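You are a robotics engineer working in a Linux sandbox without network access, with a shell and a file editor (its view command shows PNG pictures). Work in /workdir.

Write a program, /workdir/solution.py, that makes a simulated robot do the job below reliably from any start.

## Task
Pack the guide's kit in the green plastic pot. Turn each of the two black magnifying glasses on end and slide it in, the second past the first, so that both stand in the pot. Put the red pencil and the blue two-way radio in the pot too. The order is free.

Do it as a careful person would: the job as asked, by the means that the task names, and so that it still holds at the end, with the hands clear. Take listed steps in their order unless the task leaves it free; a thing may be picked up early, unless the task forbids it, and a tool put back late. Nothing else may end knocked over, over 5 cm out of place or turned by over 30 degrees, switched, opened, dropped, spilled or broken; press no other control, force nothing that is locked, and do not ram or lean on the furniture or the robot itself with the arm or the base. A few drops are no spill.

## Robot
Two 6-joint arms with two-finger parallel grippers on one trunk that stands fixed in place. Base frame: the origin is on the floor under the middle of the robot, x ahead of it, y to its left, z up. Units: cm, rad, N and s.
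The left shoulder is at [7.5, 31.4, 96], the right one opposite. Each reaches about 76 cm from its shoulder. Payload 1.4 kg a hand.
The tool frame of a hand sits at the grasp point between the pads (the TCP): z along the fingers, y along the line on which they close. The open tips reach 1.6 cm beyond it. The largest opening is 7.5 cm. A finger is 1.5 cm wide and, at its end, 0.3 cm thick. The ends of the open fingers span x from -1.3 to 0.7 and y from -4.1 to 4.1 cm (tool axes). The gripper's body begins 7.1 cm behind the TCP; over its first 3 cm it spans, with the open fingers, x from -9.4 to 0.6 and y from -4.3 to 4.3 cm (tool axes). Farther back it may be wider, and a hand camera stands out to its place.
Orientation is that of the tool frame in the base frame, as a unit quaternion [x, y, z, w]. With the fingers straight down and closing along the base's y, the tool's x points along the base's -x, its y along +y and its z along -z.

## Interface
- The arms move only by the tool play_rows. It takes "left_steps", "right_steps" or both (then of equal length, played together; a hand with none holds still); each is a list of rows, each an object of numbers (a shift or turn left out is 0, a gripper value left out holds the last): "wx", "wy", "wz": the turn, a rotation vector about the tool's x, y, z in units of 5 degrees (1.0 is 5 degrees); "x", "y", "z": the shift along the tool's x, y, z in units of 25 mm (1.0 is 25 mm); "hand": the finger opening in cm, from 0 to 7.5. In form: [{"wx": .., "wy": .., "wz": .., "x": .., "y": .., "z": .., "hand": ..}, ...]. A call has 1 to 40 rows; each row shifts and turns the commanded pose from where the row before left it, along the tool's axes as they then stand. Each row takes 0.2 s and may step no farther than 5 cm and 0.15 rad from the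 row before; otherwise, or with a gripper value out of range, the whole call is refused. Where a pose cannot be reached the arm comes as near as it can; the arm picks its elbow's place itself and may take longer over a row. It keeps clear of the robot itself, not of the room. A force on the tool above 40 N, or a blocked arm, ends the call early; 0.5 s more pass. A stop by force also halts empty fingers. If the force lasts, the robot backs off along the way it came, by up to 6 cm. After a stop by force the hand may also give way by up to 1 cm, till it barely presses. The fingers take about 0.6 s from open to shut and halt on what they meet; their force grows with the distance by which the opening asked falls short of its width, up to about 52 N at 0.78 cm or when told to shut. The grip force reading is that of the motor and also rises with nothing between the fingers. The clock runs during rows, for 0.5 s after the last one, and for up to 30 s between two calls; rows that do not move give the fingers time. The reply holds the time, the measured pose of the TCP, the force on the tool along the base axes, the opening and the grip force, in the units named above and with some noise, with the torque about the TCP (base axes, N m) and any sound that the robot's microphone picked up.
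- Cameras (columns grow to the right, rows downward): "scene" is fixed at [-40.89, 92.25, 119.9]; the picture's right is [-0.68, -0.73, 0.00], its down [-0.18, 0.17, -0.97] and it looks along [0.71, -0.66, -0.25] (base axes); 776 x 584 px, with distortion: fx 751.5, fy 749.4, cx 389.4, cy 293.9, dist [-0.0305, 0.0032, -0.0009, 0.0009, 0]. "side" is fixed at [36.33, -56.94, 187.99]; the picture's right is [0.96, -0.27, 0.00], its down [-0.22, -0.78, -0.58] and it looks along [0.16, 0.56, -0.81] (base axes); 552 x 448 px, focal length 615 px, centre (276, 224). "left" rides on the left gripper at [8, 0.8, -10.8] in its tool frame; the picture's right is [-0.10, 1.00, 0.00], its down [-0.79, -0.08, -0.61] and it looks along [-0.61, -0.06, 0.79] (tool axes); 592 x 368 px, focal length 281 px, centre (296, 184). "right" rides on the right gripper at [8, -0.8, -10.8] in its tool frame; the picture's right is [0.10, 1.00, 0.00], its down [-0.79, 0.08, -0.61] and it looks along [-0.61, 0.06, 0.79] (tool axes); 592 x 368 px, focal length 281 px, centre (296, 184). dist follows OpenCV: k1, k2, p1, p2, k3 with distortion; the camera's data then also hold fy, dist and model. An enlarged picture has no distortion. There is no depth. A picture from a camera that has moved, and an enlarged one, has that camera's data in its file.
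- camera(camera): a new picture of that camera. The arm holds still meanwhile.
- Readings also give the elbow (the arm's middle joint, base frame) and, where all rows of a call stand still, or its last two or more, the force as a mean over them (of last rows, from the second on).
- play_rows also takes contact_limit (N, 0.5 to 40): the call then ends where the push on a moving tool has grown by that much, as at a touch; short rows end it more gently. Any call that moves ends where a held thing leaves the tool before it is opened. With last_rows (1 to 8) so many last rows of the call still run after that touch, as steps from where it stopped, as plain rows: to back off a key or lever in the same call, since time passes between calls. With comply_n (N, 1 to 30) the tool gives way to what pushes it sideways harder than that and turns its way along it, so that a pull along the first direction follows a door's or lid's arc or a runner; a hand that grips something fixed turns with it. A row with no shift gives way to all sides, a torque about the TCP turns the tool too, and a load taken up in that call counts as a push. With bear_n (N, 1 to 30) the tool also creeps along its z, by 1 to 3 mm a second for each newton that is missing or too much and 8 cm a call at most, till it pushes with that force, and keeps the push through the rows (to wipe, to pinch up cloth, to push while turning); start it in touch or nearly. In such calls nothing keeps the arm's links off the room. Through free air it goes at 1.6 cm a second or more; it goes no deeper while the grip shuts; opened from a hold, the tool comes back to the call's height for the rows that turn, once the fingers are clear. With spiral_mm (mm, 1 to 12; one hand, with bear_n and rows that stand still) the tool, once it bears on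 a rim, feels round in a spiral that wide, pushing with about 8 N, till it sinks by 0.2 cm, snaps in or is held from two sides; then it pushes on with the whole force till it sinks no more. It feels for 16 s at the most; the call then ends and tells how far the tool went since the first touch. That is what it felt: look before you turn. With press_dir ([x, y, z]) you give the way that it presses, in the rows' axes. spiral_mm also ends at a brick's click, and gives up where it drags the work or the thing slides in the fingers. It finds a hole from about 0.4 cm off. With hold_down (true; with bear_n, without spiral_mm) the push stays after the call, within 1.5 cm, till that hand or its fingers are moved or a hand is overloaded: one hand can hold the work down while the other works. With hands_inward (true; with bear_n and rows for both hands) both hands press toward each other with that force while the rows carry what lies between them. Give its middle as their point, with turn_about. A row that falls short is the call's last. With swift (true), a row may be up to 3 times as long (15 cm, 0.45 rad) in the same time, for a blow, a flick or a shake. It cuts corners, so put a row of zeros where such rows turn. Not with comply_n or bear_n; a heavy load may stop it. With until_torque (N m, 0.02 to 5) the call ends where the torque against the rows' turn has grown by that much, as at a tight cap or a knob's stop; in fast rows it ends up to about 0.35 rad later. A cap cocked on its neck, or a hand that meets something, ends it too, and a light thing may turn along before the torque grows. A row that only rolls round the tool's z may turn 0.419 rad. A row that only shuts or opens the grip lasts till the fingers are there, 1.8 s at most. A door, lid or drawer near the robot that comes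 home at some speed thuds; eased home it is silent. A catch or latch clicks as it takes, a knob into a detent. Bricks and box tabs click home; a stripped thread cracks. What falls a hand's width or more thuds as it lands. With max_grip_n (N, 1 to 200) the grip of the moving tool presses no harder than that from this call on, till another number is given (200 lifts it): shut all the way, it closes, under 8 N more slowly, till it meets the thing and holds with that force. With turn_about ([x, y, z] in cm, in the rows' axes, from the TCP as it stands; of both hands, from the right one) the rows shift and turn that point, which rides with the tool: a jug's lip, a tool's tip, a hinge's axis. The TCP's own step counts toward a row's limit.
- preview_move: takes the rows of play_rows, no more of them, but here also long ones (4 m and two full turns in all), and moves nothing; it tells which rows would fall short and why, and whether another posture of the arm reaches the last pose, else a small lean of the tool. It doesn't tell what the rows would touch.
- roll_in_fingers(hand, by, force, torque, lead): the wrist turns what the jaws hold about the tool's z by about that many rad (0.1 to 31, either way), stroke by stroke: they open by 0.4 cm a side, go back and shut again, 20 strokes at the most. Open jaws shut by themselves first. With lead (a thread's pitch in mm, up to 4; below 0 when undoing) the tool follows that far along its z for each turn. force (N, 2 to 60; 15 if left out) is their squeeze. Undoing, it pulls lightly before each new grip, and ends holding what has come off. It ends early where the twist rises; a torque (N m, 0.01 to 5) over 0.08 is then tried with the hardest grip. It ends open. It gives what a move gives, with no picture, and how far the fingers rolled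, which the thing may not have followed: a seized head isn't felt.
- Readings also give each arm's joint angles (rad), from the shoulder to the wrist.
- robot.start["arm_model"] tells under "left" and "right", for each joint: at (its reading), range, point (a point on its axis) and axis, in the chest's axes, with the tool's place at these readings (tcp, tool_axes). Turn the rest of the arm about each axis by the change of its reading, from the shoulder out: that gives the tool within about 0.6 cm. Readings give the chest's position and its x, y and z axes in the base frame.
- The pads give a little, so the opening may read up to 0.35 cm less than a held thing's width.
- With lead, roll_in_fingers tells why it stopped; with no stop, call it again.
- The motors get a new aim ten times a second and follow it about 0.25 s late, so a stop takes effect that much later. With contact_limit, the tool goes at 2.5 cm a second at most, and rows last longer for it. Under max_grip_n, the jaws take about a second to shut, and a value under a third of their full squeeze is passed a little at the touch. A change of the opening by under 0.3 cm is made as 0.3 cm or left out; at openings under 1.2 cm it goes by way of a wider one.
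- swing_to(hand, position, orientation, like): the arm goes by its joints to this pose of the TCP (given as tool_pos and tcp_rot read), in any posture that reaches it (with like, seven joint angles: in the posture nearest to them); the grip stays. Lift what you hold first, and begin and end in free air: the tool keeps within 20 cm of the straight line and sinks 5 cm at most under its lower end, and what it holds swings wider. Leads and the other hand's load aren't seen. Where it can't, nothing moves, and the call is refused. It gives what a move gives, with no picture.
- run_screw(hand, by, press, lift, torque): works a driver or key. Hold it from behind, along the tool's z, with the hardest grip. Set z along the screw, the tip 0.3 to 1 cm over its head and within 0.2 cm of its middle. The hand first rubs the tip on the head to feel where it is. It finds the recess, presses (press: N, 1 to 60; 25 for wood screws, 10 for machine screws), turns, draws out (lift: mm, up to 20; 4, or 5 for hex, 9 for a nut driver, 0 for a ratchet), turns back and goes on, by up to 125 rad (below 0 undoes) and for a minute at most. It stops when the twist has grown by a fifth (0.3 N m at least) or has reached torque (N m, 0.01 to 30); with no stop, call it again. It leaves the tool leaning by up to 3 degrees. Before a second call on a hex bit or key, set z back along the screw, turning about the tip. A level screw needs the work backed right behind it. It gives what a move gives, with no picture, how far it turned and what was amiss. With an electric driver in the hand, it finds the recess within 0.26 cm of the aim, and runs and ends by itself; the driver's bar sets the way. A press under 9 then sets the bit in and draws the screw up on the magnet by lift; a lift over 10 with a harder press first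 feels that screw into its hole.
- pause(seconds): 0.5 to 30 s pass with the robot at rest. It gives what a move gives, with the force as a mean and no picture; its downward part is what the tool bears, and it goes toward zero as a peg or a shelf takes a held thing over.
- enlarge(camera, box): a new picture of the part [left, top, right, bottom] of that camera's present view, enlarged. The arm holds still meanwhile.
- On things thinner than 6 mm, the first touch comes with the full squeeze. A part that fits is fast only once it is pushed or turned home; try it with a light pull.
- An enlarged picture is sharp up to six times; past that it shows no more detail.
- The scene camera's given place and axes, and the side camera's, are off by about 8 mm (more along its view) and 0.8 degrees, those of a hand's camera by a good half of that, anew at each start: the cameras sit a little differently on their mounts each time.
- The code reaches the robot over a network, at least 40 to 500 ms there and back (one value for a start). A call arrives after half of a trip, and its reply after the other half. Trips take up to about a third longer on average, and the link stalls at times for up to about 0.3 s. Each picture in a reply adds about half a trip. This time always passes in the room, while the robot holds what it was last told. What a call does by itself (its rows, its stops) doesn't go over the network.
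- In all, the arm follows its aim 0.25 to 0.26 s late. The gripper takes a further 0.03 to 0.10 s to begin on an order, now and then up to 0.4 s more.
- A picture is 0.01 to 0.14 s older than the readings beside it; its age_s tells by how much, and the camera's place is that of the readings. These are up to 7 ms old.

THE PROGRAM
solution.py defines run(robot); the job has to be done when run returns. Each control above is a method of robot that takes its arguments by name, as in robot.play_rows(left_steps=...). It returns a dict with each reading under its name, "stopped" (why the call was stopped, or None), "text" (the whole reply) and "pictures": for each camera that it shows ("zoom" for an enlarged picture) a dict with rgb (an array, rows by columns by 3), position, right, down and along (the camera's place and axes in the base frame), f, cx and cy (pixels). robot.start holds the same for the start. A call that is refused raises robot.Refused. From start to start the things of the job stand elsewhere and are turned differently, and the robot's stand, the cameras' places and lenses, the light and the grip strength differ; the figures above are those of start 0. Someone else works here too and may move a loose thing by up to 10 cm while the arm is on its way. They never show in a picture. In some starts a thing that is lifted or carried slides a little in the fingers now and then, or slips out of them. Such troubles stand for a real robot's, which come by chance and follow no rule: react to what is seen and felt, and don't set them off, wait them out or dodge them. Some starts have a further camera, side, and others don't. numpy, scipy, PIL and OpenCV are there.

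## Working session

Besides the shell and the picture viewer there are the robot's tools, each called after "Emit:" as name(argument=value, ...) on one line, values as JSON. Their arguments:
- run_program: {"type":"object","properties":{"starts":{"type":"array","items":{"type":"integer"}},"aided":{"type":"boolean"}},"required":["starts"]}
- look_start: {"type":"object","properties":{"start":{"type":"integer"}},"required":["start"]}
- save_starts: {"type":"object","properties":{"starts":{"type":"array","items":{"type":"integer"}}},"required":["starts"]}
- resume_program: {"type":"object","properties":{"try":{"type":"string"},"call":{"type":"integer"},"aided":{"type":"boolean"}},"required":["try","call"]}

Start 0 reads:
clock: 0.0
left_tool_pos: [22.85, 50.0, 101.26]
left_tcp_rot: [0.001, 1.0, 0.004, 0.003]
left_ft_force: [0.6, -0.5, 0.5]
left_torque: [0.01, 0.02, -0.02]
left_grip_width: 7.49
left_finger_force: 0.1
left_joint angles: [-0.754, 0.073, 0.0, 1.62, 1.44, 1.573, -0.756]
left_elbow: [8.89, 32.7, 122.3]
right_tool_pos: [26.92, -5.04, 101.13]
right_tcp_rot: [-0.002, 1.0, -0.001, 0.003]
right_ft_force: [-0.3, -0.2, 1.0]
right_torque: [0.01, 0.0, 0.01]
right_grip_width: 7.49
right_finger_force: 0.0
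right_joint angles: [0.782, 0.332, 0.0, 1.311, 1.496, 1.576, 0.778]
right_elbow: [13.48, -22.5, 120.99]
chest position: [0.0, -0.01, 96.01]
chest axes: [[1.0, -0.0002, 0.0], [0.0002, 1.0, 0.0], [0.0, 0.0, 1.0]]
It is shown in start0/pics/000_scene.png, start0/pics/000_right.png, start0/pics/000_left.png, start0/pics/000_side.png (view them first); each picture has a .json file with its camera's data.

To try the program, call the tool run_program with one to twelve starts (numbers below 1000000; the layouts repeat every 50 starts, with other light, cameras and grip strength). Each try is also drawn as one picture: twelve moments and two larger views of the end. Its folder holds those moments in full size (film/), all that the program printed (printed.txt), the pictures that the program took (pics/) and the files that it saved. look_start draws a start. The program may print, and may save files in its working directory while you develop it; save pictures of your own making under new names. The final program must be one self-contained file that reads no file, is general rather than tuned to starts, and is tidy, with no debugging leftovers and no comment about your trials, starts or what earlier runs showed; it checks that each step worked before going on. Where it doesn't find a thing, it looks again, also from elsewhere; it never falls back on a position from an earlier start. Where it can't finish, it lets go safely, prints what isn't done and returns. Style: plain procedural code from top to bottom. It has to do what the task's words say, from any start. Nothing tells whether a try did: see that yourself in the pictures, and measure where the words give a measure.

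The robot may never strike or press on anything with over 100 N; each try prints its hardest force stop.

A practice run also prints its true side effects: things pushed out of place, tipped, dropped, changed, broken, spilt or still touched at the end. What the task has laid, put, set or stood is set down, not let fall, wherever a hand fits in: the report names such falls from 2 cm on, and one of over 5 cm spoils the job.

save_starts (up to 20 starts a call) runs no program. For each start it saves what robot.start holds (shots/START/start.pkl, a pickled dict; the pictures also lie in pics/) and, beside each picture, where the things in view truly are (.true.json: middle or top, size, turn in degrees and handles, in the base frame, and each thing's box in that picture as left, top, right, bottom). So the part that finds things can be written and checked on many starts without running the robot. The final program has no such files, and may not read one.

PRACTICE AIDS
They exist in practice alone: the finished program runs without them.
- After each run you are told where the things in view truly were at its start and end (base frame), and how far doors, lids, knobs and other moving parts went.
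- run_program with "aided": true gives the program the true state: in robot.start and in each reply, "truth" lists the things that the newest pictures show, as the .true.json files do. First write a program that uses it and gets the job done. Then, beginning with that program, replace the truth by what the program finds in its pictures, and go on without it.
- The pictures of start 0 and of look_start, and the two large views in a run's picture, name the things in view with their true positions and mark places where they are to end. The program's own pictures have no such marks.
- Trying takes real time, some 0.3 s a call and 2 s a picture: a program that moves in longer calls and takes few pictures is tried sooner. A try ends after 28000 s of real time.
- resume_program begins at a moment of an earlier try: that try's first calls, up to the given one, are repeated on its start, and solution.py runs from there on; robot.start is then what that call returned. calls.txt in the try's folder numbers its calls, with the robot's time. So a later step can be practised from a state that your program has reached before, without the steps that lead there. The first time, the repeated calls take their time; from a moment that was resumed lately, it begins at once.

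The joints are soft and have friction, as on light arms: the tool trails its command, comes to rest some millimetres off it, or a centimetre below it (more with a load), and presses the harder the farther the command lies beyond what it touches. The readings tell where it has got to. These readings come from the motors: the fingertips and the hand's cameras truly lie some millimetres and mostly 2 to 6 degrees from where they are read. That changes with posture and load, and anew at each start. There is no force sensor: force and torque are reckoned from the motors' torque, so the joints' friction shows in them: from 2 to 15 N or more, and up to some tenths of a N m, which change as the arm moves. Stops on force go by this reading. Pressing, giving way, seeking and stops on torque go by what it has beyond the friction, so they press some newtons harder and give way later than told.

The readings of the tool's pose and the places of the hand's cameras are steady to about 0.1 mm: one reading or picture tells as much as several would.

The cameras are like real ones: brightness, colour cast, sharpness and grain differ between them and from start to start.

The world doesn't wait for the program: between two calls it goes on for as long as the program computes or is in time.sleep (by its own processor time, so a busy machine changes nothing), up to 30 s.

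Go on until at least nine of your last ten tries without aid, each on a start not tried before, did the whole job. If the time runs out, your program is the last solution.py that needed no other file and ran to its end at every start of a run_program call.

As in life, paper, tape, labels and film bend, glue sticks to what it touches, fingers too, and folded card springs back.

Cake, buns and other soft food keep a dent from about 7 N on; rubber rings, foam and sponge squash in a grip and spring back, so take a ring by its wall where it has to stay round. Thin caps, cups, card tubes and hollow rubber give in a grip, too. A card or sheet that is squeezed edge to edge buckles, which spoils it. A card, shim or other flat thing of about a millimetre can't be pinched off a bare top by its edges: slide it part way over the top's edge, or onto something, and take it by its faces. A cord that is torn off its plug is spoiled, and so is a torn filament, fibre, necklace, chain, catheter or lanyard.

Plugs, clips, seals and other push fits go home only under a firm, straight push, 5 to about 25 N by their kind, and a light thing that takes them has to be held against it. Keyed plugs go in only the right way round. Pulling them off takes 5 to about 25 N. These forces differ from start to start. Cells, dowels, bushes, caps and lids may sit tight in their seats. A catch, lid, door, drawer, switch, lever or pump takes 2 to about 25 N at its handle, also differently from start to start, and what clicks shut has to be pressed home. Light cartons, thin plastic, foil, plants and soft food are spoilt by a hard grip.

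```bash
cd /workdir; ls -laR . | head -50; nproc; free -g; python3 -c "import cv2, numpy, scipy; print(cv2.__version__, numpy.__version__, scipy.__version__)"; for f in start0/pics/*.json; do echo $f; cat $f; echo; done
```

```text
.:
total 16
drwxr-xr-x  4 agent agent 4096 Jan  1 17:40 .
drwxr-xr-x 22 root  root  4096 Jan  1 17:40 ..
drwxr-xr-x  2 agent agent 4096 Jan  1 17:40 pics
drwxr-xr-x  3 agent agent 4096 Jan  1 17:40 start0

./pics:
total 8
drwxr-xr-x 2 agent agent 4096 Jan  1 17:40 .
drwxr-xr-x 4 agent agent 4096 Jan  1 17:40 ..

./start0:
total 12
drwxr-xr-x 3 agent agent 4096 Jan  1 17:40 .
drwxr-xr-x 4 agent agent 4096 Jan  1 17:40 ..
drwxr-xr-x 2 agent agent 4096 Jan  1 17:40 pics

./start0/pics:
total 1548
drwxr-xr-x 2 agent agent   4096 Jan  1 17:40 .
drwxr-xr-x 3 agent agent   4096 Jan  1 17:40 ..
-rw-r--r-- 1 agent agent    196 Jan  1  1970 000_left.json
-rw-r--r-- 1 agent agent 295836 Jan  1  1970 000_left.png
-rw-r--r-- 1 agent agent    194 Jan  1  1970 000_right.json
-rw-r--r-- 1 agent agent 325828 Jan  1  1970 000_right.png
-rw-r--r-- 1 agent agent    274 Jan  1  1970 000_scene.json
-rw-r--r-- 1 agent agent 523907 Jan  1  1970 000_scene.png
-rw-r--r-- 1 agent agent    195 Jan  1  1970 000_side.json
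-rw-r--r-- 1 agent agent 407374 Jan  1  1970 000_side.png
2
               total        used        free      shared  buff/cache   available
Mem:               3           0           3           0           0           3
Swap:              0           0           0
4.12.0 2.3.5 1.16.1
start0/pics/000_left.json
{"position": [14.78, 50.63, 111.94], "right": [0.099, 0.9951, 0.0066], "down": [0.7837, -0.0821, 0.6157], "along": [0.6132, -0.0558, -0.7879], "f": 280.7, "cx": 296.0, "cy": 184.0, "age_s": 0.031}
start0/pics/000_right.json
{"position": [18.83, -5.75, 111.79], "right": [-0.0998, 0.995, -0.0028], "down": [0.783, 0.0802, 0.6168], "along": [0.614, 0.0594, -0.7871], "f": 280.7, "cx": 296.0, "cy": 184.0, "age_s": 0.028}
start0/pics/000_scene.json
{"position": [-40.89, 92.25, 119.9], "right": [-0.6814, -0.7319, 0.0], "down": [-0.1808, 0.1683, -0.969], "along": [0.7093, -0.6603, -0.247], "f": 751.5, "cx": 389.4, "cy": 293.9, "fy": 749.4, "dist": [-0.0305, 0.0032, -0.0009, 0.0009, 0], "model": "radial", "age_s": 0.086}
start0/pics/000_side.json
{"position": [36.33, -56.94, 187.99], "right": [0.9615, -0.2749, 0.0], "down": [-0.223, -0.7801, -0.5846], "along": [0.1607, 0.5621, -0.8113], "f": 615.4, "cx": 276.0, "cy": 224.0, "age_s": 0.08}
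```

View /workdir/start0/pics/000_scene.png

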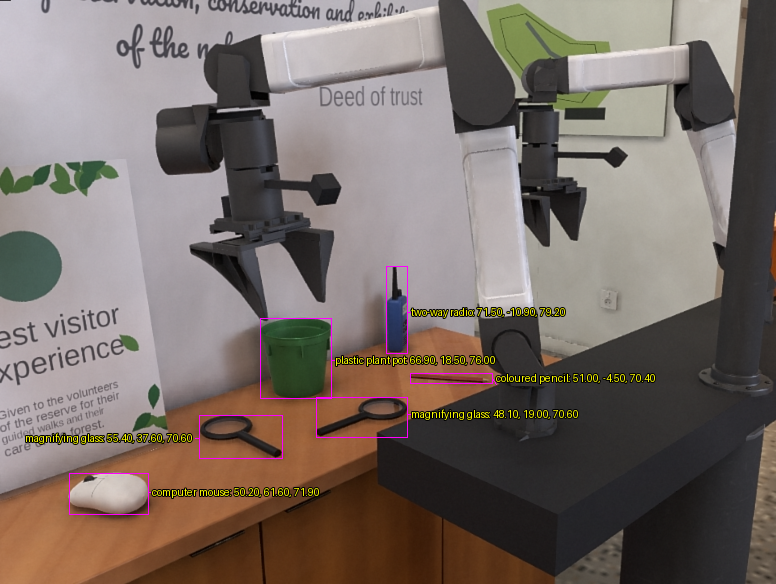

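View /workdir/start0/pics/000_right.png

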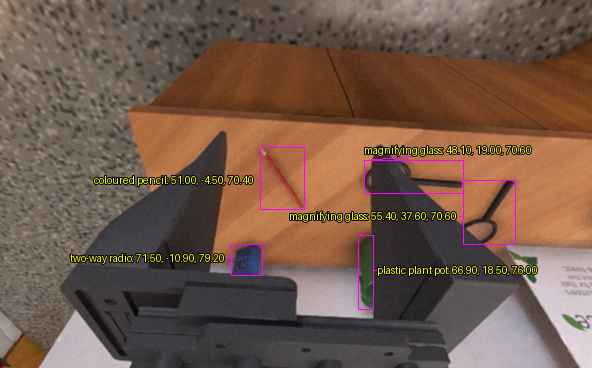

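View /workdir/start0/pics/000_left.png

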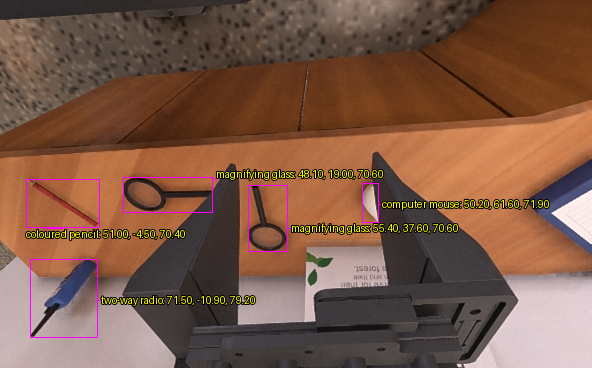

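View /workdir/start0/pics/000_side.png

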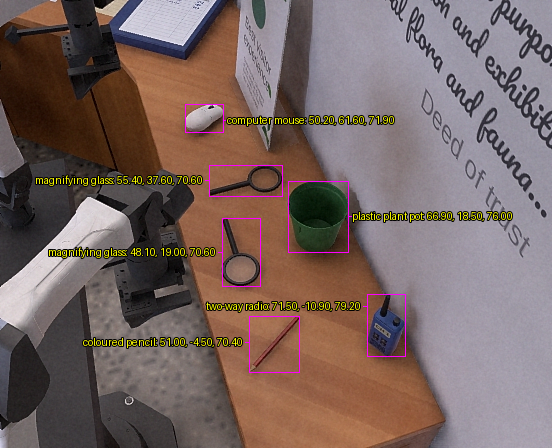

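Emit:
save_starts(starts=[0,1,2,3,4,5,6,7,8,9,10,11,12,13,14,15,16,17,18,19])

```text
shots/0: start.pkl, pics/000_scene.true.json, pics/000_right.true.json, pics/000_left.true.json, pics/000_side.true.json
shots/1: start.pkl, pics/000_scene.true.json, pics/000_right.true.json, pics/000_left.true.json, pics/000_side.true.json
shots/2: start.pkl, pics/000_scene.true.json, pics/000_right.true.json, pics/000_left.true.json, pics/000_side.true.json
shots/3: start.pkl, pics/000_scene.true.json, pics/000_right.true.json, pics/000_left.true.json, pics/000_side.true.json
shots/4: start.pkl, pics/000_scene.true.json, pics/000_right.true.json, pics/000_left.true.json, pics/000_side.true.json
shots/5: start.pkl, pics/000_scene.true.json, pics/000_right.true.json, pics/000_left.true.json, pics/000_side.true.json
shots/6: start.pkl, pics/000_scene.true.json, pics/000_right.true.json, pics/000_left.true.json, pics/000_side.true.json
shots/7: start.pkl, pics/000_scene.true.json, pics/000_right.true.json, pics/000_left.true.json, pics/000_side.true.json
shots/8: start.pkl, pics/000_scene.true.json, pics/000_right.true.json, pics/000_left.true.json, pics/000_side.true.json
shots/9: start.pkl, pics/000_scene.true.json, pics/000_right.true.json, pics/000_left.true.json, pics/000_side.true.json
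shots/10: start.pkl, pics/000_scene.true.json, pics/000_right.true.json, pics/000_left.true.json, pics/000_side.true.json
shots/11: start.pkl, pics/000_scene.true.json, pics/000_right.true.json, pics/000_left.true.json, pics/000_side.true.json
shots/12: start.pkl, pics/000_scene.true.json, pics/000_right.true.json, pics/000_left.true.json, pics/000_side.true.json
shots/13: start.pkl, pics/000_scene.true.json, pics/000_right.true.json, pics/000_left.true.json, pics/000_side.true.json
shots/14: start.pkl, pics/000_scene.true.json, pics/000_right.true.json, pics/000_left.true.json, pics/000_side.true.json
shots/15: start.pkl, pics/000_scene.true.json, pics/000_right.true.json, pics/000_left.true.json, pics/000_side.true.json
shots/16: start.pkl, pics/000_scene.true.json, pics/000_right.true.json, pics/000_left.true.json, pics/000_side.true.json
shots/17: start.pkl, pics/000_scene.true.json, pics/000_right.true.json, pics/000_left.true.json, pics/000_side.true.json
shots/18: start.pkl, pics/000_scene.true.json, pics/000_right.true.json, pics/000_left.true.json, pics/000_side.true.json
shots/19: start.pkl, pics/000_scene.true.json, pics/000_right.true.json, pics/000_left.true.json, pics/000_side.true.json
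```

```bash
cd /workdir; ls; ls -R shots | head -40
```

```text
pics
shots
start0
shots:
0
1
10
11
12
13
14
15
16
17
18
19
2
3
4
5
6
7
8
9

shots/0:
pics
start.pkl

shots/0/pics:
000_left.json
000_left.png
000_left.true.json
000_right.json
000_right.png
000_right.true.json
000_scene.json
000_scene.png
000_scene.true.json
000_side.json
000_side.png
000_side.true.json
```

Emit:
save_starts(starts=[20,21,22,23,24,25,26,27,28,29,30,31,32,33,34,35,36,37,38,39])

```text
shots/20: start.pkl, pics/000_scene.true.json, pics/000_right.true.json, pics/000_left.true.json, pics/000_side.true.json
shots/21: start.pkl, pics/000_scene.true.json, pics/000_right.true.json, pics/000_left.true.json, pics/000_side.true.json
shots/22: start.pkl, pics/000_scene.true.json, pics/000_right.true.json, pics/000_left.true.json, pics/000_side.true.json
shots/23: start.pkl, pics/000_scene.true.json, pics/000_right.true.json, pics/000_left.true.json, pics/000_side.true.json
shots/24: start.pkl, pics/000_scene.true.json, pics/000_right.true.json, pics/000_left.true.json, pics/000_side.true.json
shots/25: start.pkl, pics/000_scene.true.json, pics/000_right.true.json, pics/000_left.true.json, pics/000_side.true.json
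shots/26: start.pkl, pics/000_scene.true.json, pics/000_right.true.json, pics/000_left.true.json, pics/000_side.true.json
shots/27: start.pkl, pics/000_scene.true.json, pics/000_right.true.json, pics/000_left.true.json, pics/000_side.true.json
shots/28: start.pkl, pics/000_scene.true.json, pics/000_right.true.json, pics/000_left.true.json, pics/000_side.true.json
shots/29: start.pkl, pics/000_scene.true.json, pics/000_right.true.json, pics/000_left.true.json, pics/000_side.true.json
shots/30: start.pkl, pics/000_scene.true.json, pics/000_right.true.json, pics/000_left.true.json, pics/000_side.true.json
shots/31: start.pkl, pics/000_scene.true.json, pics/000_right.true.json, pics/000_left.true.json, pics/000_side.true.json
shots/32: start.pkl, pics/000_scene.true.json, pics/000_right.true.json, pics/000_left.true.json, pics/000_side.true.json
shots/33: start.pkl, pics/000_scene.true.json, pics/000_right.true.json, pics/000_left.true.json, pics/000_side.true.json
shots/34: start.pkl, pics/000_scene.true.json, pics/000_right.true.json, pics/000_left.true.json, pics/000_side.true.json
shots/35: start.pkl, pics/000_scene.true.json, pics/000_right.true.json, pics/000_left.true.json, pics/000_side.true.json
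shots/36: start.pkl, pics/000_scene.true.json, pics/000_right.true.json, pics/000_left.true.json, pics/000_side.true.json
shots/37: start.pkl, pics/000_scene.true.json, pics/000_right.true.json, pics/000_left.true.json, pics/000_side.true.json
shots/38: start.pkl, pics/000_scene.true.json, pics/000_right.true.json, pics/000_left.true.json, pics/000_side.true.json
shots/39: start.pkl, pics/000_scene.true.json, pics/000_right.true.json, pics/000_left.true.json, pics/000_side.true.json
```

```bash
cd /workdir; cat shots/0/pics/000_scene.true.json; echo; python3 -c "
import pickle
s=pickle.load(open('shots/0/start.pkl','rb'))
for k,v in s.items():
    if k=='pictures':
        for c,p in v.items(): print(c,{a:(b.shape if hasattr(b,'shape') else b) for a,b in p.items()})
    else: print(k,repr(v))
"
```

```text
{"time_s": 0.0, "things": [{"name": "magnifying glass", "centre": [55.4, 37.6, 70.6], "size": [18.3, 8.6, 1.2], "yaw": -177.0, "tilt": 0, "foot_top_z": [70.0, 71.2], "box": [199, 415, 282, 458]}, {"name": "plastic plant pot", "centre": [66.9, 18.5, 76.0], "size": [13.0, 13.0, 12.0], "yaw": 4.0, "tilt": 0, "foot_top_z": [70.0, 82.0], "box": [260, 318, 331, 398]}, {"name": "magnifying glass", "centre": [48.1, 19.0, 70.6], "size": [18.3, 8.6, 1.2], "yaw": 91.0, "tilt": 0, "foot_top_z": [70.0, 71.2], "box": [316, 397, 407, 437]}, {"name": "coloured pencil", "centre": [51.0, -4.5, 70.4], "size": [1.0, 14.0, 0.8], "yaw": 124.0, "tilt": 0, "foot_top_z": [70.0, 70.8], "box": [410, 373, 492, 383]}, {"name": "two-way radio", "centre": [71.5, -10.9, 79.2], "size": [5.8, 3.4, 18.5], "yaw": -58.0, "tilt": 0, "foot_top_z": [70.0, 88.5], "box": [386, 266, 407, 353]}, {"name": "computer mouse", "centre": [50.2, 61.6, 71.9], "size": [6.3, 11.2, 3.8], "yaw": -60.0, "tilt": 0, "foot_top_z":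 [70.0, 73.8], "box": [69, 473, 148, 514]}]}
stopped None
text 'clock: 0.0\nleft_tool_pos: [22.85, 50.0, 101.26]\nleft_tcp_rot: [0.001, 1.0, 0.004, 0.003]\nleft_ft_force: [0.6, -0.5, 0.5]\nleft_torque: [0.01, 0.02, -0.02]\nleft_grip_width: 7.49\nleft_finger_force: 0.1\nleft_joint angles: [-0.754, 0.073, 0.0, 1.62, 1.44, 1.573, -0.756]\nleft_elbow: [8.89, 32.7, 122.3]\nright_tool_pos: [26.92, -5.04, 101.13]\nright_tcp_rot: [-0.002, 1.0, -0.001, 0.003]\nright_ft_force: [-0.3, -0.2, 1.0]\nright_torque: [0.01, 0.0, 0.01]\nright_grip_width: 7.49\nright_finger_force: 0.0\nright_joint angles: [0.782, 0.332, 0.0, 1.311, 1.496, 1.576, 0.778]\nright_elbow: [13.48, -22.5, 120.99]\nchest position: [0.0, -0.01, 96.01]\nchest axes: [[1.0, -0.0002, 0.0], [0.0002, 1.0, 0.0], [0.0, 0.0, 1.0]]'
clock 0.0
left_tool_pos [22.85, 50.0, 101.26]
left_tcp_rot [0.001, 1.0, 0.004, 0.003]
left_ft_force [0.6, -0.5, 0.5]
left_torque [0.01, 0.02, -0.02]
left_grip_width 7.49
left_finger_force 0.1
left_joint angles [-0.754, 0.073, 0.0, 1.62, 1.44, 1.573, -0.756]
left_elbow [8.89, 32.7, 122.3]
right_tool_pos [26.92, -5.04, 101.13]
right_tcp_rot [-0.002, 1.0, -0.001, 0.003]
right_ft_force [-0.3, -0.2, 1.0]
right_torque [0.01, 0.0, 0.01]
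right_grip_width 7.49
right_finger_force 0.0
right_joint angles [0.782, 0.332, 0.0, 1.311, 1.496, 1.576, 0.778]
right_elbow [13.48, -22.5, 120.99]
chest position [0.0, -0.01, 96.01]
chest axes [[1.0, -0.0002, 0.0], [0.0002, 1.0, 0.0], [0.0, 0.0, 1.0]]
scene {'position': (3,), 'right': (3,), 'down': (3,), 'along': (3,), 'f': 751.5, 'cx': 389.4, 'cy': 293.9, 'fy': 749.4, 'dist': (5,), 'model': 'radial', 'age_s': 0.086, 'rgb': (584, 776, 3)}
right {'position': (3,), 'right': (3,), 'down': (3,), 'along': (3,), 'f': 280.7, 'cx': 296.0, 'cy': 184.0, 'age_s': 0.028, 'rgb': (368, 592, 3)}
left {'position': (3,), 'right': (3,), 'down': (3,), 'along': (3,), 'f': 280.7, 'cx': 296.0, 'cy': 184.0, 'age_s': 0.031, 'rgb': (368, 592, 3)}
side {'position': (3,), 'right': (3,), 'down': (3,), 'along': (3,), 'f': 615.4, 'cx': 276.0, 'cy': 224.0, 'age_s': 0.08, 'rgb': (448, 552, 3)}
arm_model {'left': {'at': [-0.75468, 0.07243, 0.0, 1.62001, 1.44042, 1.57324, -0.75538], 'range': [[-2.58309, 3.01942], [-1.53589, 2.05949], [0.0, 0.0], [0.03491, 3.05433], [-1.53589, 1.53589], [0.03491, 3.10669], [-2.05949, 2.05949]], 'point': [[6.0, 30.0, -4.09], [7.46, 31.37, 0.0], [7.46, 31.37, 0.0], [8.85, 32.68, 26.33], [27.1, 49.84, 29.31], [30.02, 52.59, 21.94], [27.16, 49.91, 18.38]], 'axis': [[0.0, 0.0, -1.0], [-0.6851, 0.7284, 0.0], [0.0, 0.0, 0.0], [-0.6851, 0.7284, 0.0], [-0.6851, 0.7284, 0.0], [0.7284, 0.6851, 0.0085], [-0.0045, -0.0076, 1.0]], 'slides': [False, False, False, False, False, False, False], 'tcp': [22.82, 50.01, 5.26], 'tool_axes': [[-1.0, 0.0007, -0.0045], [0.0007, 1.0, 0.0076], [0.0045, 0.0076, -1.0]]}, 'right': {'at': [0.78138, 0.33231, 0.0, 1.31022, 1.49557, 1.57551, 0.77807], 'range': [[-2.58309, 3.01942], [-1.53589, 2.05949], [0.0, 0.0], [0.03491, 3.05433], [-1.53589, 1.53589], [0.03491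, 3.10669], [-2.05949, 2.05949]], 'point': [[6.0, -30.0, -4.09], [7.42, -28.59, 0.0], [7.42, -28.59, 0.0], [13.53, -22.52, 24.96], [31.19, -5.01, 29.18], [34.01, -2.21, 21.79], [31.23, -5.0, 18.25]], 'axis': [[0.0, 0.0, 1.0], [-0.7043, 0.7099, 0.0], [0.0, 0.0, 0.0], [-0.7043, 0.7099, 0.0], [-0.7043, 0.7099, 0.0], [-0.7099, -0.7043, -0.0033], [0.0057, -0.001, -1.0]], 'slides': [False, False, False, False, False, False, False], 'tcp': [26.9, -5.02, 5.13], 'tool_axes': [[-1.0, -0.0033, -0.0057], [-0.0033, 1.0, -0.001], [0.0057, -0.001, -1.0]]}}
```

Emit:
save_starts(starts=[40,41,42,43,44,45,46,47,48,49,50,51,52,53,54,55,56,57,58,59])

```text
shots/40: start.pkl, pics/000_scene.true.json, pics/000_right.true.json, pics/000_left.true.json, pics/000_side.true.json
shots/41: start.pkl, pics/000_scene.true.json, pics/000_right.true.json, pics/000_left.true.json, pics/000_side.true.json
shots/42: start.pkl, pics/000_scene.true.json, pics/000_right.true.json, pics/000_left.true.json, pics/000_side.true.json
shots/43: start.pkl, pics/000_scene.true.json, pics/000_right.true.json, pics/000_left.true.json, pics/000_side.true.json
shots/44: start.pkl, pics/000_scene.true.json, pics/000_right.true.json, pics/000_left.true.json, pics/000_side.true.json
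shots/45: start.pkl, pics/000_scene.true.json, pics/000_right.true.json, pics/000_left.true.json, pics/000_side.true.json
shots/46: start.pkl, pics/000_scene.true.json, pics/000_right.true.json, pics/000_left.true.json, pics/000_side.true.json
shots/47: start.pkl, pics/000_scene.true.json, pics/000_right.true.json, pics/000_left.true.json, pics/000_side.true.json
shots/48: start.pkl, pics/000_scene.true.json, pics/000_right.true.json, pics/000_left.true.json, pics/000_side.true.json
shots/49: start.pkl, pics/000_scene.true.json, pics/000_right.true.json, pics/000_left.true.json, pics/000_side.true.json
shots/50: start.pkl, pics/000_scene.true.json, pics/000_right.true.json, pics/000_left.true.json, pics/000_side.true.json
shots/51: start.pkl, pics/000_scene.true.json, pics/000_right.true.json, pics/000_left.true.json, pics/000_side.true.json
shots/52: start.pkl, pics/000_scene.true.json, pics/000_right.true.json, pics/000_left.true.json, pics/000_side.true.json
shots/53: start.pkl, pics/000_scene.true.json, pics/000_right.true.json, pics/000_left.true.json, pics/000_side.true.json
shots/54: start.pkl, pics/000_scene.true.json, pics/000_right.true.json, pics/000_left.true.json, pics/000_side.true.json
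shots/55: start.pkl, pics/000_scene.true.json, pics/000_right.true.json, pics/000_left.true.json, pics/000_side.true.json
shots/56: start.pkl, pics/000_scene.true.json, pics/000_right.true.json, pics/000_left.true.json, pics/000_side.true.json
shots/57: start.pkl, pics/000_scene.true.json, pics/000_right.true.json, pics/000_left.true.json, pics/000_side.true.json
shots/58: start.pkl, pics/000_scene.true.json, pics/000_right.true.json, pics/000_left.true.json, pics/000_side.true.json
shots/59: start.pkl, pics/000_scene.true.json, pics/000_right.true.json, pics/000_left.true.json, pics/000_side.true.json
```

```bash
cd /workdir; mkdir -p dev; cat > dev/summ.py <<'E'
import json,glob,pickle,numpy as np,sys
for s in range(60):
    try: st=pickle.load(open(f'shots/{s}/start.pkl','rb'))
    except Exception: continue
    th={}
    for f in glob.glob(f'shots/{s}/pics/*.true.json'):
        for t in json.load(open(f))['things']:
            th[(t['name'],tuple(t['centre']))]=t
    print(s,list(st['pictures']),'L',st['left_tool_pos'],'R',st['right_tool_pos'],'chest',st['chest position'], 'scene',np.round(st['pictures']['scene']['position']))
    for k,t in sorted(th.items()):
        print('     ',t['name'],t['centre'],t['size'],t['yaw'],t['tilt'])
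E
python3 dev/summ.py | head -150
```

```text
0 ['scene', 'right', 'left', 'side'] L [22.85, 50.0, 101.26] R [26.92, -5.04, 101.13] chest [0.0, -0.01, 96.01] scene [-41.  92. 120.]
      coloured pencil [51.0, -4.5, 70.4] [1.0, 14.0, 0.8] 124.0 0
      computer mouse [50.2, 61.6, 71.9] [6.3, 11.2, 3.8] -60.0 0
      magnifying glass [48.1, 19.0, 70.6] [18.3, 8.6, 1.2] 91.0 0
      magnifying glass [55.4, 37.6, 70.6] [18.3, 8.6, 1.2] -177.0 0
      plastic plant pot [66.9, 18.5, 76.0] [13.0, 13.0, 12.0] 4.0 0
      two-way radio [71.5, -10.9, 79.2] [5.8, 3.4, 18.5] -58.0 0
1 ['scene', 'right', 'left', 'side'] L [28.89, 42.4, 100.8] R [30.76, -24.66, 101.1] chest [0.01, 0.02, 96.0] scene [ 55. -73. 126.]
      award certificate stand [56.0, 44.9, 92.0] [30.0, 11.0, 44.1] -88.0 0
      coloured pencil [41.0, -26.4, 70.4] [1.0, 14.0, 0.8] -89.0 0
      computer mouse [40.2, 44.9, 71.9] [6.3, 11.2, 3.8] -60.0 0
      magnifying glass [38.5, -2.1, 70.6] [18.3, 8.6, 1.2] -90.0 0
      magnifying glass [41.9, 20.3, 70.6] [18.3, 8.6, 1.2] -103.0 0
      plastic plant pot [55.9, -13.0, 76.0] [13.0, 13.0, 12.0] -52.0 0
      two-way radio [59.1, -27.4, 79.2] [5.8, 3.4, 18.5] -154.0 0
2 ['scene', 'right', 'left', 'side'] L [28.14, 43.53, 100.89] R [29.36, -15.68, 101.12] chest [-0.0, -0.0, 95.99] scene [ -4. -70. 120.]
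      award certificate stand [56.0, 47.6, 92.0] [30.0, 11.0, 44.1] -88.0 0
      coloured pencil [46.6, -30.3, 70.4] [1.0, 14.0, 0.8] 57.0 0
      computer mouse [40.2, 47.6, 71.9] [6.3, 11.2, 3.8] -60.0 0
      magnifying glass [39.2, -3.3, 70.6] [18.3, 8.6, 1.2] -55.0 0
      magnifying glass [42.0, 18.7, 70.6] [18.3, 8.6, 1.2] -90.0 0
      plastic plant pot [57.8, 3.9, 76.0] [13.0, 13.0, 12.0] 163.0 0
      two-way radio [60.0, -26.1, 79.2] [5.8, 3.4, 18.5] -15.0 0
3 ['scene', 'right', 'left', 'side'] L [23.9, 48.93, 101.0] R [26.68, -6.07, 101.16] chest [0.01, 0.01, 96.01] scene [ 33. -71. 115.]
      award certificate stand [61.0, 59.2, 92.0] [30.0, 11.0, 44.1] -88.0 0
      coloured pencil [49.4, -3.9, 70.4] [1.0, 14.0, 0.8] -95.0 0
      computer mouse [45.2, 59.2, 71.9] [6.3, 11.2, 3.8] -60.0 0
      magnifying glass [43.5, 12.3, 70.6] [18.3, 8.6, 1.2] -90.0 0
      magnifying glass [52.0, 32.4, 70.6] [18.3, 8.6, 1.2] -145.0 0
      plastic plant pot [62.9, 12.5, 76.0] [13.0, 13.0, 12.0] 80.0 0
      two-way radio [55.0, -21.0, 79.2] [5.8, 3.4, 18.5] -13.0 0
4 ['scene', 'right', 'left', 'side'] L [28.54, 17.38, 101.12] R [25.91, -8.79, 101.14] chest [-0.0, -0.01, 95.99] scene [ 66. -68. 107.]
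      coloured pencil [35.1, -17.7, 70.4] [1.0, 14.0, 0.8] 131.0 0
      magnifying glass [39.4, 15.0, 70.6] [18.3, 8.6, 1.2] 108.0 0
      magnifying glass [41.2, 38.7, 70.6] [18.3, 8.6, 1.2] -110.0 0
      plastic plant pot [57.9, -0.6, 76.0] [13.0, 13.0, 12.0] 172.0 0
      two-way radio [46.0, -21.3, 79.2] [5.8, 3.4, 18.5] -95.0 0
5 ['scene', 'right', 'left', 'side'] L [26.6, 46.3, 101.07] R [25.35, -10.27, 101.15] chest [-0.02, -0.0, 96.0] scene [  36. -107.  139.]
      award certificate stand [61.0, 53.5, 92.0] [30.0, 11.0, 44.1] -88.0 0
      coloured pencil [44.9, -24.8, 70.4] [1.0, 14.0, 0.8] 40.0 0
      computer mouse [45.2, 53.5, 71.9] [6.3, 11.2, 3.8] -60.0 0
      magnifying glass [43.5, 6.5, 70.6] [18.3, 8.6, 1.2] -90.0 0
      magnifying glass [53.7, 26.7, 70.6] [18.3, 8.6, 1.2] 82.0 0
      plastic plant pot [60.2, 5.5, 76.0] [13.0, 13.0, 12.0] -84.0 0
      two-way radio [65.0, -16.8, 79.2] [5.8, 3.4, 18.5] 136.0 0
6 ['scene', 'right', 'left', 'side'] L [27.4, 44.57, 100.8] R [28.9, -16.44, 101.05] chest [-0.0, -0.0, 96.0] scene [  59. -114.  120.]
      award certificate stand [61.0, 50.5, 92.0] [30.0, 11.0, 44.1] -88.0 0
      coloured pencil [39.1, -17.4, 70.4] [1.0, 14.0, 0.8] 133.0 0
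      computer mouse [45.2, 50.5, 71.9] [6.3, 11.2, 3.8] -60.0 0
      magnifying glass [40.8, 7.4, 70.6] [18.3, 8.6, 1.2] -146.0 0
      magnifying glass [53.5, 24.5, 70.6] [18.3, 8.6, 1.2] 167.0 0
      plastic plant pot [61.3, -8.3, 76.0] [13.0, 13.0, 12.0] -27.0 0
      two-way radio [65.1, -28.1, 79.2] [5.8, 3.4, 18.5] 109.0 0
7 ['scene', 'right', 'left', 'side'] L [28.63, 17.04, 101.26] R [25.57, -9.67, 101.06] chest [0.0, -0.02, 95.99] scene [  29. -107.  128.]
      coloured pencil [56.9, -8.8, 70.4] [1.0, 14.0, 0.8] -146.0 0
      magnifying glass [42.3, 41.7, 70.6] [18.3, 8.6, 1.2] -178.0 0
      magnifying glass [43.5, 9.2, 70.6] [18.3, 8.6, 1.2] -90.0 0
      plastic plant pot [59.8, 16.7, 76.0] [13.0, 13.0, 12.0] -4.0 0
      two-way radio [66.7, -22.4, 79.2] [5.8, 3.4, 18.5] 54.0 0
8 ['scene', 'right', 'left', 'side'] L [22.29, 49.4, 101.05] R [26.98, -4.53, 101.25] chest [-0.01, 0.02, 96.0] scene [ 20. -62. 117.]
      award certificate stand [61.0, 64.3, 92.0] [30.0, 11.0, 44.1] -88.0 0
      coloured pencil [53.6, -10.7, 70.4] [1.0, 14.0, 0.8] 24.0 0
      computer mouse [45.2, 64.3, 71.9] [6.3, 11.2, 3.8] -60.0 0
      magnifying glass [42.2, 12.1, 70.6] [18.3, 8.6, 1.2] 179.0 0
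      magnifying glass [58.2, 37.6, 70.6] [18.3, 8.6, 1.2] 0.0 0
      plastic plant pot [64.1, 15.9, 76.0] [13.0, 13.0, 12.0] -171.0 0
      two-way radio [62.4, 0.0, 79.2] [5.8, 3.4, 18.5] -169.0 0
9 ['scene', 'right', 'left', 'side'] L [22.55, 50.43, 101.1] R [26.73, -5.83, 101.17] chest [-0.01, 0.0, 96.0] scene [ 20.  97. 108.]
      award certificate stand [61.0, 62.4, 92.0] [30.0, 11.0, 44.1] -88.0 0
      coloured pencil [42.3, 0.9, 70.4] [1.0, 14.0, 0.8] 166.0 0
      computer mouse [45.2, 62.4, 71.9] [6.3, 11.2, 3.8] -60.0 0
      magnifying glass [42.2, 19.3, 70.6] [18.3, 8.6, 1.2] 101.0 0
      magnifying glass [60.2, 31.4, 70.6] [18.3, 8.6, 1.2] 19.0 0
      plastic plant pot [59.2, 11.5, 76.0] [13.0, 13.0, 12.0] 52.0 0
      two-way radio [56.3, -5.2, 79.2] [5.8, 3.4, 18.5] 150.0 0
10 ['scene', 'right', 'left', 'side'] L [23.85, 48.91, 101.08] R [26.83, -5.4, 101.16] chest [0.0, 0.01, 96.0] scene [ 41. -74. 114.]
      coloured pencil [47.2, -5.0, 70.4] [1.0, 14.0, 0.8] -128.0 0
      computer mouse [50.2, 62.6, 71.9] [6.3, 11.2, 3.8] -60.0 0
      magnifying glass [48.5, 15.8, 70.6] [18.3, 8.6, 1.2] -90.0 0
      magnifying glass [59.8, 35.1, 70.6] [18.3, 8.6, 1.2] -151.0 0
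      plastic plant pot [65.5, 10.0, 76.0] [13.0, 13.0, 12.0] 60.0 0
      two-way radio [61.8, -21.0, 79.2] [5.8, 3.4, 18.5] -116.0 0
11 ['scene', 'right', 'left', 'side'] L [28.82, 42.72, 100.95] R [31.97, -22.9, 101.11] chest [-0.01, -0.0, 95.99] scene [ 53. -84. 117.]
      award certificate stand [66.0, 47.6, 92.0] [30.0, 11.0, 44.1] -88.0 0
      coloured pencil [51.6, -30.2, 70.4] [1.0, 14.0, 0.8] -11.0 0
      computer mouse [50.2, 47.6, 71.9] [6.3, 11.2, 3.8] -60.0 0
      magnifying glass [44.4, -2.1, 70.6] [18.3, 8.6, 1.2] -104.0 0
      magnifying glass [51.5, 20.9, 70.6] [18.3, 8.6, 1.2] -141.0 0
      plastic plant pot [64.3, -8.6, 76.0] [13.0, 13.0, 12.0] 178.0 0
      two-way radio [68.6, -33.3, 79.2] [5.8, 3.4, 18.5] -179.0 0
12 ['scene', 'right', 'left', 'side'] L [27.25, 44.69, 100.96] R [29.82, -15.08, 101.16] chest [-0.01, 0.01, 95.99] scene [ 61. -70. 113.]
      award certificate stand [61.0, 45.2, 92.0] [30.0, 11.0, 44.1] -88.0 0
      coloured pencil [42.8, -18.2, 70.4] [1.0, 14.0, 0.8] -72.0 0
      computer mouse [45.2, 45.2, 71.9] [6.3, 11.2, 3.8] -60.0 0
      magnifying glass [43.5, -1.7, 70.6] [18.3, 8.6, 1.2] -90.0 0
      magnifying glass [53.0, 17.2, 70.6] [18.3, 8.6, 1.2] -13.0 0
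      plastic plant pot [63.1, -1.1, 76.0] [13.0, 13.0, 12.0] -2.0 0
      two-way radio [66.4, -18.4, 79.2] [5.8, 3.4, 18.5] -159.0 0
13 ['scene', 'right', 'left', 'side'] L [28.13, 43.71, 100.71] R [32.26, -22.75, 101.17] chest [0.01, 0.01, 96.0] scene [ 32. -75. 120.]
      award certificate stand [56.0, 50.3, 92.0] [30.0, 11.0, 44.1] -88.0 0
      coloured pencil [38.6, -12.2, 70.4] [1.0, 14.0, 0.8] -93.0 0
      computer mouse [40.2, 50.3, 71.9] [6.3, 11.2, 3.8] -60.0 0
      magnifying glass [37.9, 4.2, 70.6] [18.3, 8.6, 1.2] 144.0 0
      magnifying glass [40.4, 24.6, 70.6] [18.3, 8.6, 1.2] 120.0 0
      plastic plant pot [57.9, -10.7, 76.0] [13.0, 13.0, 12.0] -89.0 0
      two-way radio [47.5, -29.9, 79.2] [5.8, 3.4, 18.5] 40.0 0
14 ['scene', 'right', 'left', 'side'] L [30.38, 25.12, 103.31] R [26.94, -3.43, 101.26] chest [0.01, 0.0, 96.01] scene [ 44. 118. 139.]
      coloured pencil [41.9, -10.2, 70.4] [1.0, 14.0, 0.8] -2.0 0
      magnifying glass [39.1, 15.3, 70.6] [18.3, 8.6, 1.2] -89.0 0
      magnifying glass [52.3, 34.6, 70.6] [18.3, 8.6, 1.2] 10.0 0
      plastic plant pot [54.6, 16.2, 76.0] [13.0, 13.0, 12.0] 80.0 0
      two-way radio [65.9, -10.1, 79.2] [5.8, 3.4, 18.5] -106.0 0
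15 ['scene', 'right', 'left', 'side'] L [26.31, 45.96, 100.94] R [25.4, -10.24, 101.13] chest [0.0, 0.01, 96.0] scene [ 23.  92. 109.]
      award certificate stand [61.0, 57.9, 92.0] [30.0, 11.0, 44.1] -88.0 0
      coloured pencil [44.1, -20.6, 70.4] [1.0, 14.0, 0.8] 9.0 0
      computer mouse [45.2, 57.9, 71.9] [6.3, 11.2, 3.8] -60.0 0
      magnifying glass [42.0, 12.7, 70.6] [18.3, 8.6, 1.2] -95.0 0
      magnifying glass [56.9, 30.6, 70.6] [18.3, 8.6, 1.2] 77.0 0
      plastic plant pot [58.5, 1.1, 76.0] [13.0, 13.0, 12.0] -66.0 0
      two-way radio [61.2, -26.4, 79.2] [5.8, 3.4, 18.5] -63.0 0
16 ['scene', 'right', 'left', 'side'] L [29.03, 42.44, 100.94] R [31.84, -23.38, 101.13] chest [-0.01, -0.0, 95.99] scene [ 58. -76. 125.]
      award certificate stand [66.0, 44.7, 92.0] [30.0, 11.0, 44.1] -88.0 0
      coloured pencil [48.0, -26.6, 70.4] [1.0, 14.0, 0.8] 40.0 0
      computer mouse [50.2, 44.7, 71.9] [6.3, 11.2, 3.8] -60.0 0
      magnifying glass [47.9, -2.0, 70.6] [18.3, 8.6, 1.2] 14.0 0
      magnifying glass [47.9, 17.1, 70.6] [18.3, 8.6, 1.2] -162.0 0
      plastic plant pot [68.3, -12.5, 76.0] [13.0, 13.0, 12.0] 0.0 0
      two-way radio [57.9, -26.1, 79.2] [5.8, 3.4, 18.5] -89.0 0
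17 ['scene', 'right', 'left', 'side'] L [25.64, 46.64, 100.9] R [26.18, -7.99, 101.13] chest [0.01, 0.01, 96.0] scene [ 41. -74. 117.]
      award certificate stand [61.2, 53.0, 92.0] [30.0, 11.0, 44.1] -88.0 0
      coloured pencil [51.5, -20.5, 70.4] [1.0, 14.0, 0.8] -48.0 0
      computer mouse [45.4, 53.0, 71.9] [6.3, 11.2, 3.8] -60.0 0
      magnifying glass [43.7, 6.0, 70.6] [18.3, 8.6, 1.2] -90.0 0
      magnifying glass [50.5, 26.6, 70.6] [18.3, 8.6, 1.2] -84.0 0
      plastic plant pot [66.8, 1.5, 76.0] [13.0, 13.0, 12.0] 3.0 0
      two-way radio [61.7, -11.5, 79.2] [5.8, 3.4, 18.5] -106.0 0
18 ['scene', 'right', 'left', 'side'] L [24.11, 49.25, 101.11] R [26.54, -6.04, 101.17] chest [0.0, 0.0, 96.0] scene [  24. -103.  116.]
      award certificate stand [66.0, 58.3, 92.0] [30.0, 11.0, 44.1] -88.0 0
      coloured pencil [45.3, -14.6, 70.4] [1.0, 14.0, 0.8] -8.0 0
      computer mouse [50.2, 58.3, 71.9] [6.3, 11.2, 3.8] -60.0 0
      magnifying glass [48.5, 11.4, 70.6] [18.3, 8.6, 1.2] -90.0 0
      magnifying glass [55.1, 37.4, 70.6] [18.3, 8.6, 1.2] 180.0 0
      plastic plant pot [62.5, 8.5, 76.0] [13.0, 13.0, 12.0] 82.0 0
      two-way radio [58.6, -8.9, 79.2] [5.8, 3.4, 18.5] 42.0 0
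19 ['scene', 'right', 'left', 'side'] L [23.42, 49.41, 100.93] R [26.67, -6.11, 101.17] chest [0.01, -0.01, 95.99] scene [ 31. -69. 119.]
      award certificate stand [61.0, 63.4, 92.0] [30.0, 11.0, 44.1] -88.0 0
      coloured pencil [41.3, -5.6, 70.4] [1.0, 14.0, 0.8] -67.0 0
      computer mouse [45.2, 63.4, 71.9] [6.3, 11.2, 3.8] -60.0 0
      magnifying glass [41.2, 12.8, 70.6] [18.3, 8.6, 1.2] -107.0 0
      magnifying glass [52.4, 36.3, 70.6] [18.3, 8.6, 1.2] -42.0 0Traceback (most recent call last):
  File "/workdir/dev/summ.py", line 9, in <module>
    print(s,list(st['pictures']),'L',st['left_tool_pos'],'R',st['right_tool_pos'],'chest',st['chest position'], 'scene',np.round(st['pictures']['scene']['position']))
    ~~~~~^^^^^^^^^^^^^^^^^^^^^^^^^^^^^^^^^^^^^^^^^^^^^^^^^^^^^^^^^^^^^^^^^^^^^^^^^^^^^^^^^^^^^^^^^^^^^^^^^^^^^^^^^^^^^^^^^^^^^^^^^^^^^^^^^^^^^^^^^^^^^^^^^^^^^^^^^^^^^
BrokenPipeError: [Errno 32] Broken pipe
```

```bash
cd /workdir; cat > dev/summ.py <<'E'
import json,glob,pickle,numpy as np,sys
short={'coloured pencil':'pen','magnifying glass':'mag','plastic plant pot':'pot','two-way radio':'rad'}
others=set()
for s in range(60):
    st=pickle.load(open(f'shots/{s}/start.pkl','rb'))
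    th={}
    for f in glob.glob(f'shots/{s}/pics/*.true.json'):
        for t in json.load(open(f))['things']:
            th[(t['name'],tuple(t['centre']))]=t
    o=f"{s:2d} {'S' if 'side' in st['pictures'] else '-'} "
    for k,t in sorted(th.items()):
        if t['name'] in short: o+=f"{short[t['name']]}({t['centre'][0]:.0f},{t['centre'][1]:.0f},{t['yaw']:.0f}) "; others.add((t['name'],tuple(t['size']),t['centre'][2],t['tilt']))
        else: others.add((t['name'],tuple(t['size']),t['centre'][2]))
    print(o)
print(others)
E
python3 dev/summ.py
cat > dev/mont.py <<'E'
import sys,cv2,numpy as np
def mont(files,out,cols,w):
    ims=[]
    for f in files:
        im=cv2.imread(f) if isinstance(f,str) else f
        if im is None: im=np.zeros((100,130,3),np.uint8)
        im=cv2.resize(im,(w,int(im.shape[0]*w/im.shape[1])),interpolation=cv2.INTER_AREA)
        if isinstance(f,str): cv2.putText(im,f[-28:],(3,14),0,0.45,(0,255,255),1)
        ims.append(im)
    h=max(i.shape[0] for i in ims)
    ims=[np.pad(i,((0,h-i.shape[0]),(0,0),(0,0))) for i in ims]
    while len(ims)%cols: ims.append(np.zeros_like(ims[0]))
    cv2.imwrite(out,np.vstack([np.hstack(ims[i:i+cols]) for i in range(0,len(ims),cols)]))
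if __name__=='__main__':
    mont(sys.argv[4:],sys.argv[1],int(sys.argv[2]),int(sys.argv[3]))
E
python3 dev/mont.py dev/m1.png 4 480 $(for i in 1 2 3 4 5 6 7 8 9 14 20 30; do echo shots/$i/pics/000_scene.png; done)
python3 dev/mont.py dev/m2.png 4 480 $(for i in 1 2 3 4 5 6 7 8 9 14 20 30; do echo shots/$i/pics/000_side.png; done)
```

```text
 0 S pen(51,-4,124) mag(48,19,91) mag(55,38,-177) pot(67,18,4) rad(72,-11,-58) 
 1 S pen(41,-26,-89) mag(38,-2,-90) mag(42,20,-103) pot(56,-13,-52) rad(59,-27,-154) 
 2 S pen(47,-30,57) mag(39,-3,-55) mag(42,19,-90) pot(58,4,163) rad(60,-26,-15) 
 3 S pen(49,-4,-95) mag(44,12,-90) mag(52,32,-145) pot(63,12,80) rad(55,-21,-13) 
 4 S pen(35,-18,131) mag(39,15,108) mag(41,39,-110) pot(58,-1,172) rad(46,-21,-95) 
 5 S pen(45,-25,40) mag(44,6,-90) mag(54,27,82) pot(60,6,-84) rad(65,-17,136) 
 6 S pen(39,-17,133) mag(41,7,-146) mag(54,24,167) pot(61,-8,-27) rad(65,-28,109) 
 7 S pen(57,-9,-146) mag(42,42,-178) mag(44,9,-90) pot(60,17,-4) rad(67,-22,54) 
 8 S pen(54,-11,24) mag(42,12,179) mag(58,38,0) pot(64,16,-171) rad(62,0,-169) 
 9 S pen(42,1,166) mag(42,19,101) mag(60,31,19) pot(59,12,52) rad(56,-5,150) 
10 S pen(47,-5,-128) mag(48,16,-90) mag(60,35,-151) pot(66,10,60) rad(62,-21,-116) 
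11 S pen(52,-30,-11) mag(44,-2,-104) mag(52,21,-141) pot(64,-9,178) rad(69,-33,-179) 
12 S pen(43,-18,-72) mag(44,-2,-90) mag(53,17,-13) pot(63,-1,-2) rad(66,-18,-159) 
13 S pen(39,-12,-93) mag(38,4,144) mag(40,25,120) pot(58,-11,-89) rad(48,-30,40) 
14 S pen(42,-10,-2) mag(39,15,-89) mag(52,35,10) pot(55,16,80) rad(66,-10,-106) 
15 S pen(44,-21,9) mag(42,13,-95) mag(57,31,77) pot(58,1,-66) rad(61,-26,-63) 
16 S pen(48,-27,40) mag(48,-2,14) mag(48,17,-162) pot(68,-12,0) rad(58,-26,-89) 
17 S pen(52,-20,-48) mag(44,6,-90) mag(50,27,-84) pot(67,2,3) rad(62,-12,-106) 
18 S pen(45,-15,-8) mag(48,11,-90) mag(55,37,180) pot(62,8,82) rad(59,-9,42) 
19 S pen(41,-6,-67) mag(41,13,-107) mag(52,36,-42) pot(62,13,126) rad(54,-20,159) 
20 S pen(48,-8,-63) mag(48,16,-90) mag(56,34,-159) pot(65,4,-166) rad(66,-27,-82) 
21 S pen(59,-9,-79) mag(40,9,-173) mag(58,30,-117) pot(62,8,-69) rad(49,-20,29) 
22 S pen(38,-17,-127) mag(38,14,-180) mag(53,30,36) pot(57,1,-167) rad(56,-16,-70) 
23 S pen(59,1,-35) mag(44,14,-90) mag(44,35,112) pot(63,19,-89) rad(60,-14,-96) 
24 S pen(48,-28,-83) mag(44,1,-90) mag(58,21,-88) pot(70,-5,122) rad(55,-21,125) 
25 S pen(48,-26,177) mag(39,0,-70) mag(46,26,-82) pot(59,3,52) rad(65,-25,84) 
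26 S pen(42,-27,-1) mag(44,1,-90) mag(61,18,-54) pot(59,-7,99) rad(50,-22,9) 
27 S pen(45,-27,-133) mag(33,7,84) mag(50,16,3) pot(39,-13,6) rad(62,-21,136) 
28 S pen(49,-13,-76) mag(41,16,-68) mag(47,40,-88) pot(64,19,-163) rad(59,-5,-27) 
29 S pen(51,-10,31) mag(48,10,14) mag(54,26,2) pot(65,-9,140) rad(58,-28,-166) 
30 S pen(40,-12,2) mag(41,6,-85) mag(49,40,-89) pot(59,8,66) rad(68,-18,-153) 
31 S pen(40,6,61) mag(37,25,-88) mag(60,43,40) pot(50,25,-91) rad(58,-20,83) 
32 S pen(42,-17,84) mag(44,8,-90) mag(50,30,150) pot(57,12,175) rad(66,-20,124) 
33 S pen(53,-14,8) mag(44,10,-90) mag(55,27,5) pot(65,-1,157) rad(60,-18,-111) 
34 S pen(45,-19,100) mag(44,-5,147) mag(46,14,175) pot(65,-11,180) rad(57,-23,145) 
35 S pen(36,-21,-6) mag(38,6,-90) mag(44,26,-87) pot(62,7,-121) rad(55,-13,-148) 
36 S pen(47,-16,67) mag(34,14,-95) mag(44,38,-11) pot(58,2,155) rad(51,-26,29) 
37 S pen(60,-13,159) mag(48,17,-90) mag(64,31,-76) pot(66,10,-154) rad(70,-16,135) 
38 S pen(50,-23,106) mag(38,-7,-90) mag(41,14,77) pot(54,-8,-106) rad(63,-31,62) 
39 S pen(55,-16,180) mag(41,20,81) mag(59,29,5) pot(59,3,-67) rad(68,-20,152) 
40 S pen(41,-12,145) mag(38,8,-90) mag(45,24,3) pot(53,5,-99) rad(52,-13,143) 
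41 S pen(39,4,-20) mag(41,23,-179) mag(44,39,-165) pot(60,5,-116) rad(65,-20,-53) 
42 S pen(47,-10,138) mag(44,16,-90) mag(58,32,-53) pot(62,7,34) rad(60,-26,-161) 
43 S pen(60,-18,-93) mag(44,-2,-90) mag(50,15,-7) pot(58,-1,95) rad(63,-28,43) 
44 S pen(51,-12,-87) mag(43,1,-90) mag(46,20,-149) pot(63,-2,163) rad(68,-26,166) 
45 S pen(58,-12,155) mag(44,7,-90) mag(48,31,85) pot(64,8,-2) rad(54,-22,-179) 
46 S pen(42,-8,-18) mag(43,39,173) mag(44,17,-90) pot(62,20,-58) rad(59,-5,177) 
47 S pen(45,-33,-47) mag(44,-0,100) mag(44,24,-179) pot(64,-1,-95) rad(68,-31,-4) 
48 S pen(42,-27,-157) mag(40,6,-93) mag(48,24,3) pot(59,-0,1) rad(63,-24,-24) 
49 S pen(40,-25,6) mag(33,1,-90) mag(46,20,-17) pot(48,-7,75) rad(61,-21,-13) 
50 S pen(51,-4,124) mag(48,19,91) mag(55,38,-177) pot(67,18,4) rad(72,-11,-58) 
51 S pen(41,-26,-89) mag(38,-2,-90) mag(42,20,-103) pot(56,-13,-52) rad(59,-27,-154) 
52 S pen(47,-30,57) mag(39,-3,-55) mag(42,19,-90) pot(58,4,163) rad(60,-26,-15) 
53 S pen(49,-4,-95) mag(44,12,-90) mag(52,32,-145) pot(63,12,80) rad(55,-21,-13) 
54 S pen(35,-18,131) mag(39,15,108) mag(41,39,-110) pot(58,-1,172) rad(46,-21,-95) 
55 S pen(45,-25,40) mag(44,6,-90) mag(54,27,82) pot(60,6,-84) rad(65,-17,136) 
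56 S pen(39,-17,133) mag(41,7,-146) mag(54,24,167) pot(61,-8,-27) rad(65,-28,109) 
57 S pen(57,-9,-146) mag(42,42,-178) mag(44,9,-90) pot(60,17,-4) rad(67,-22,54) 
58 S pen(54,-11,24) mag(42,12,179) mag(58,38,0) pot(64,16,-171) rad(62,0,-169) 
59 S pen(42,1,166) mag(42,19,101) mag(60,31,19) pot(59,12,52) rad(56,-5,150) 
{('plastic plant pot', (13.0, 13.0, 12.0), 76.0, 0), ('computer mouse', (6.3, 11.2, 3.8), 71.9), ('two-way radio', (5.8, 3.4, 18.5), 79.2, 0), ('award certificate stand', (30.0, 11.0, 44.1), 92.0), ('coloured pencil', (1.0, 14.0, 0.8), 70.4, 0), ('magnifying glass', (18.3, 8.6, 1.2), 70.6, 0)}
```

View /workdir/dev/m1.png

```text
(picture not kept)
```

View /workdir/dev/m2.png

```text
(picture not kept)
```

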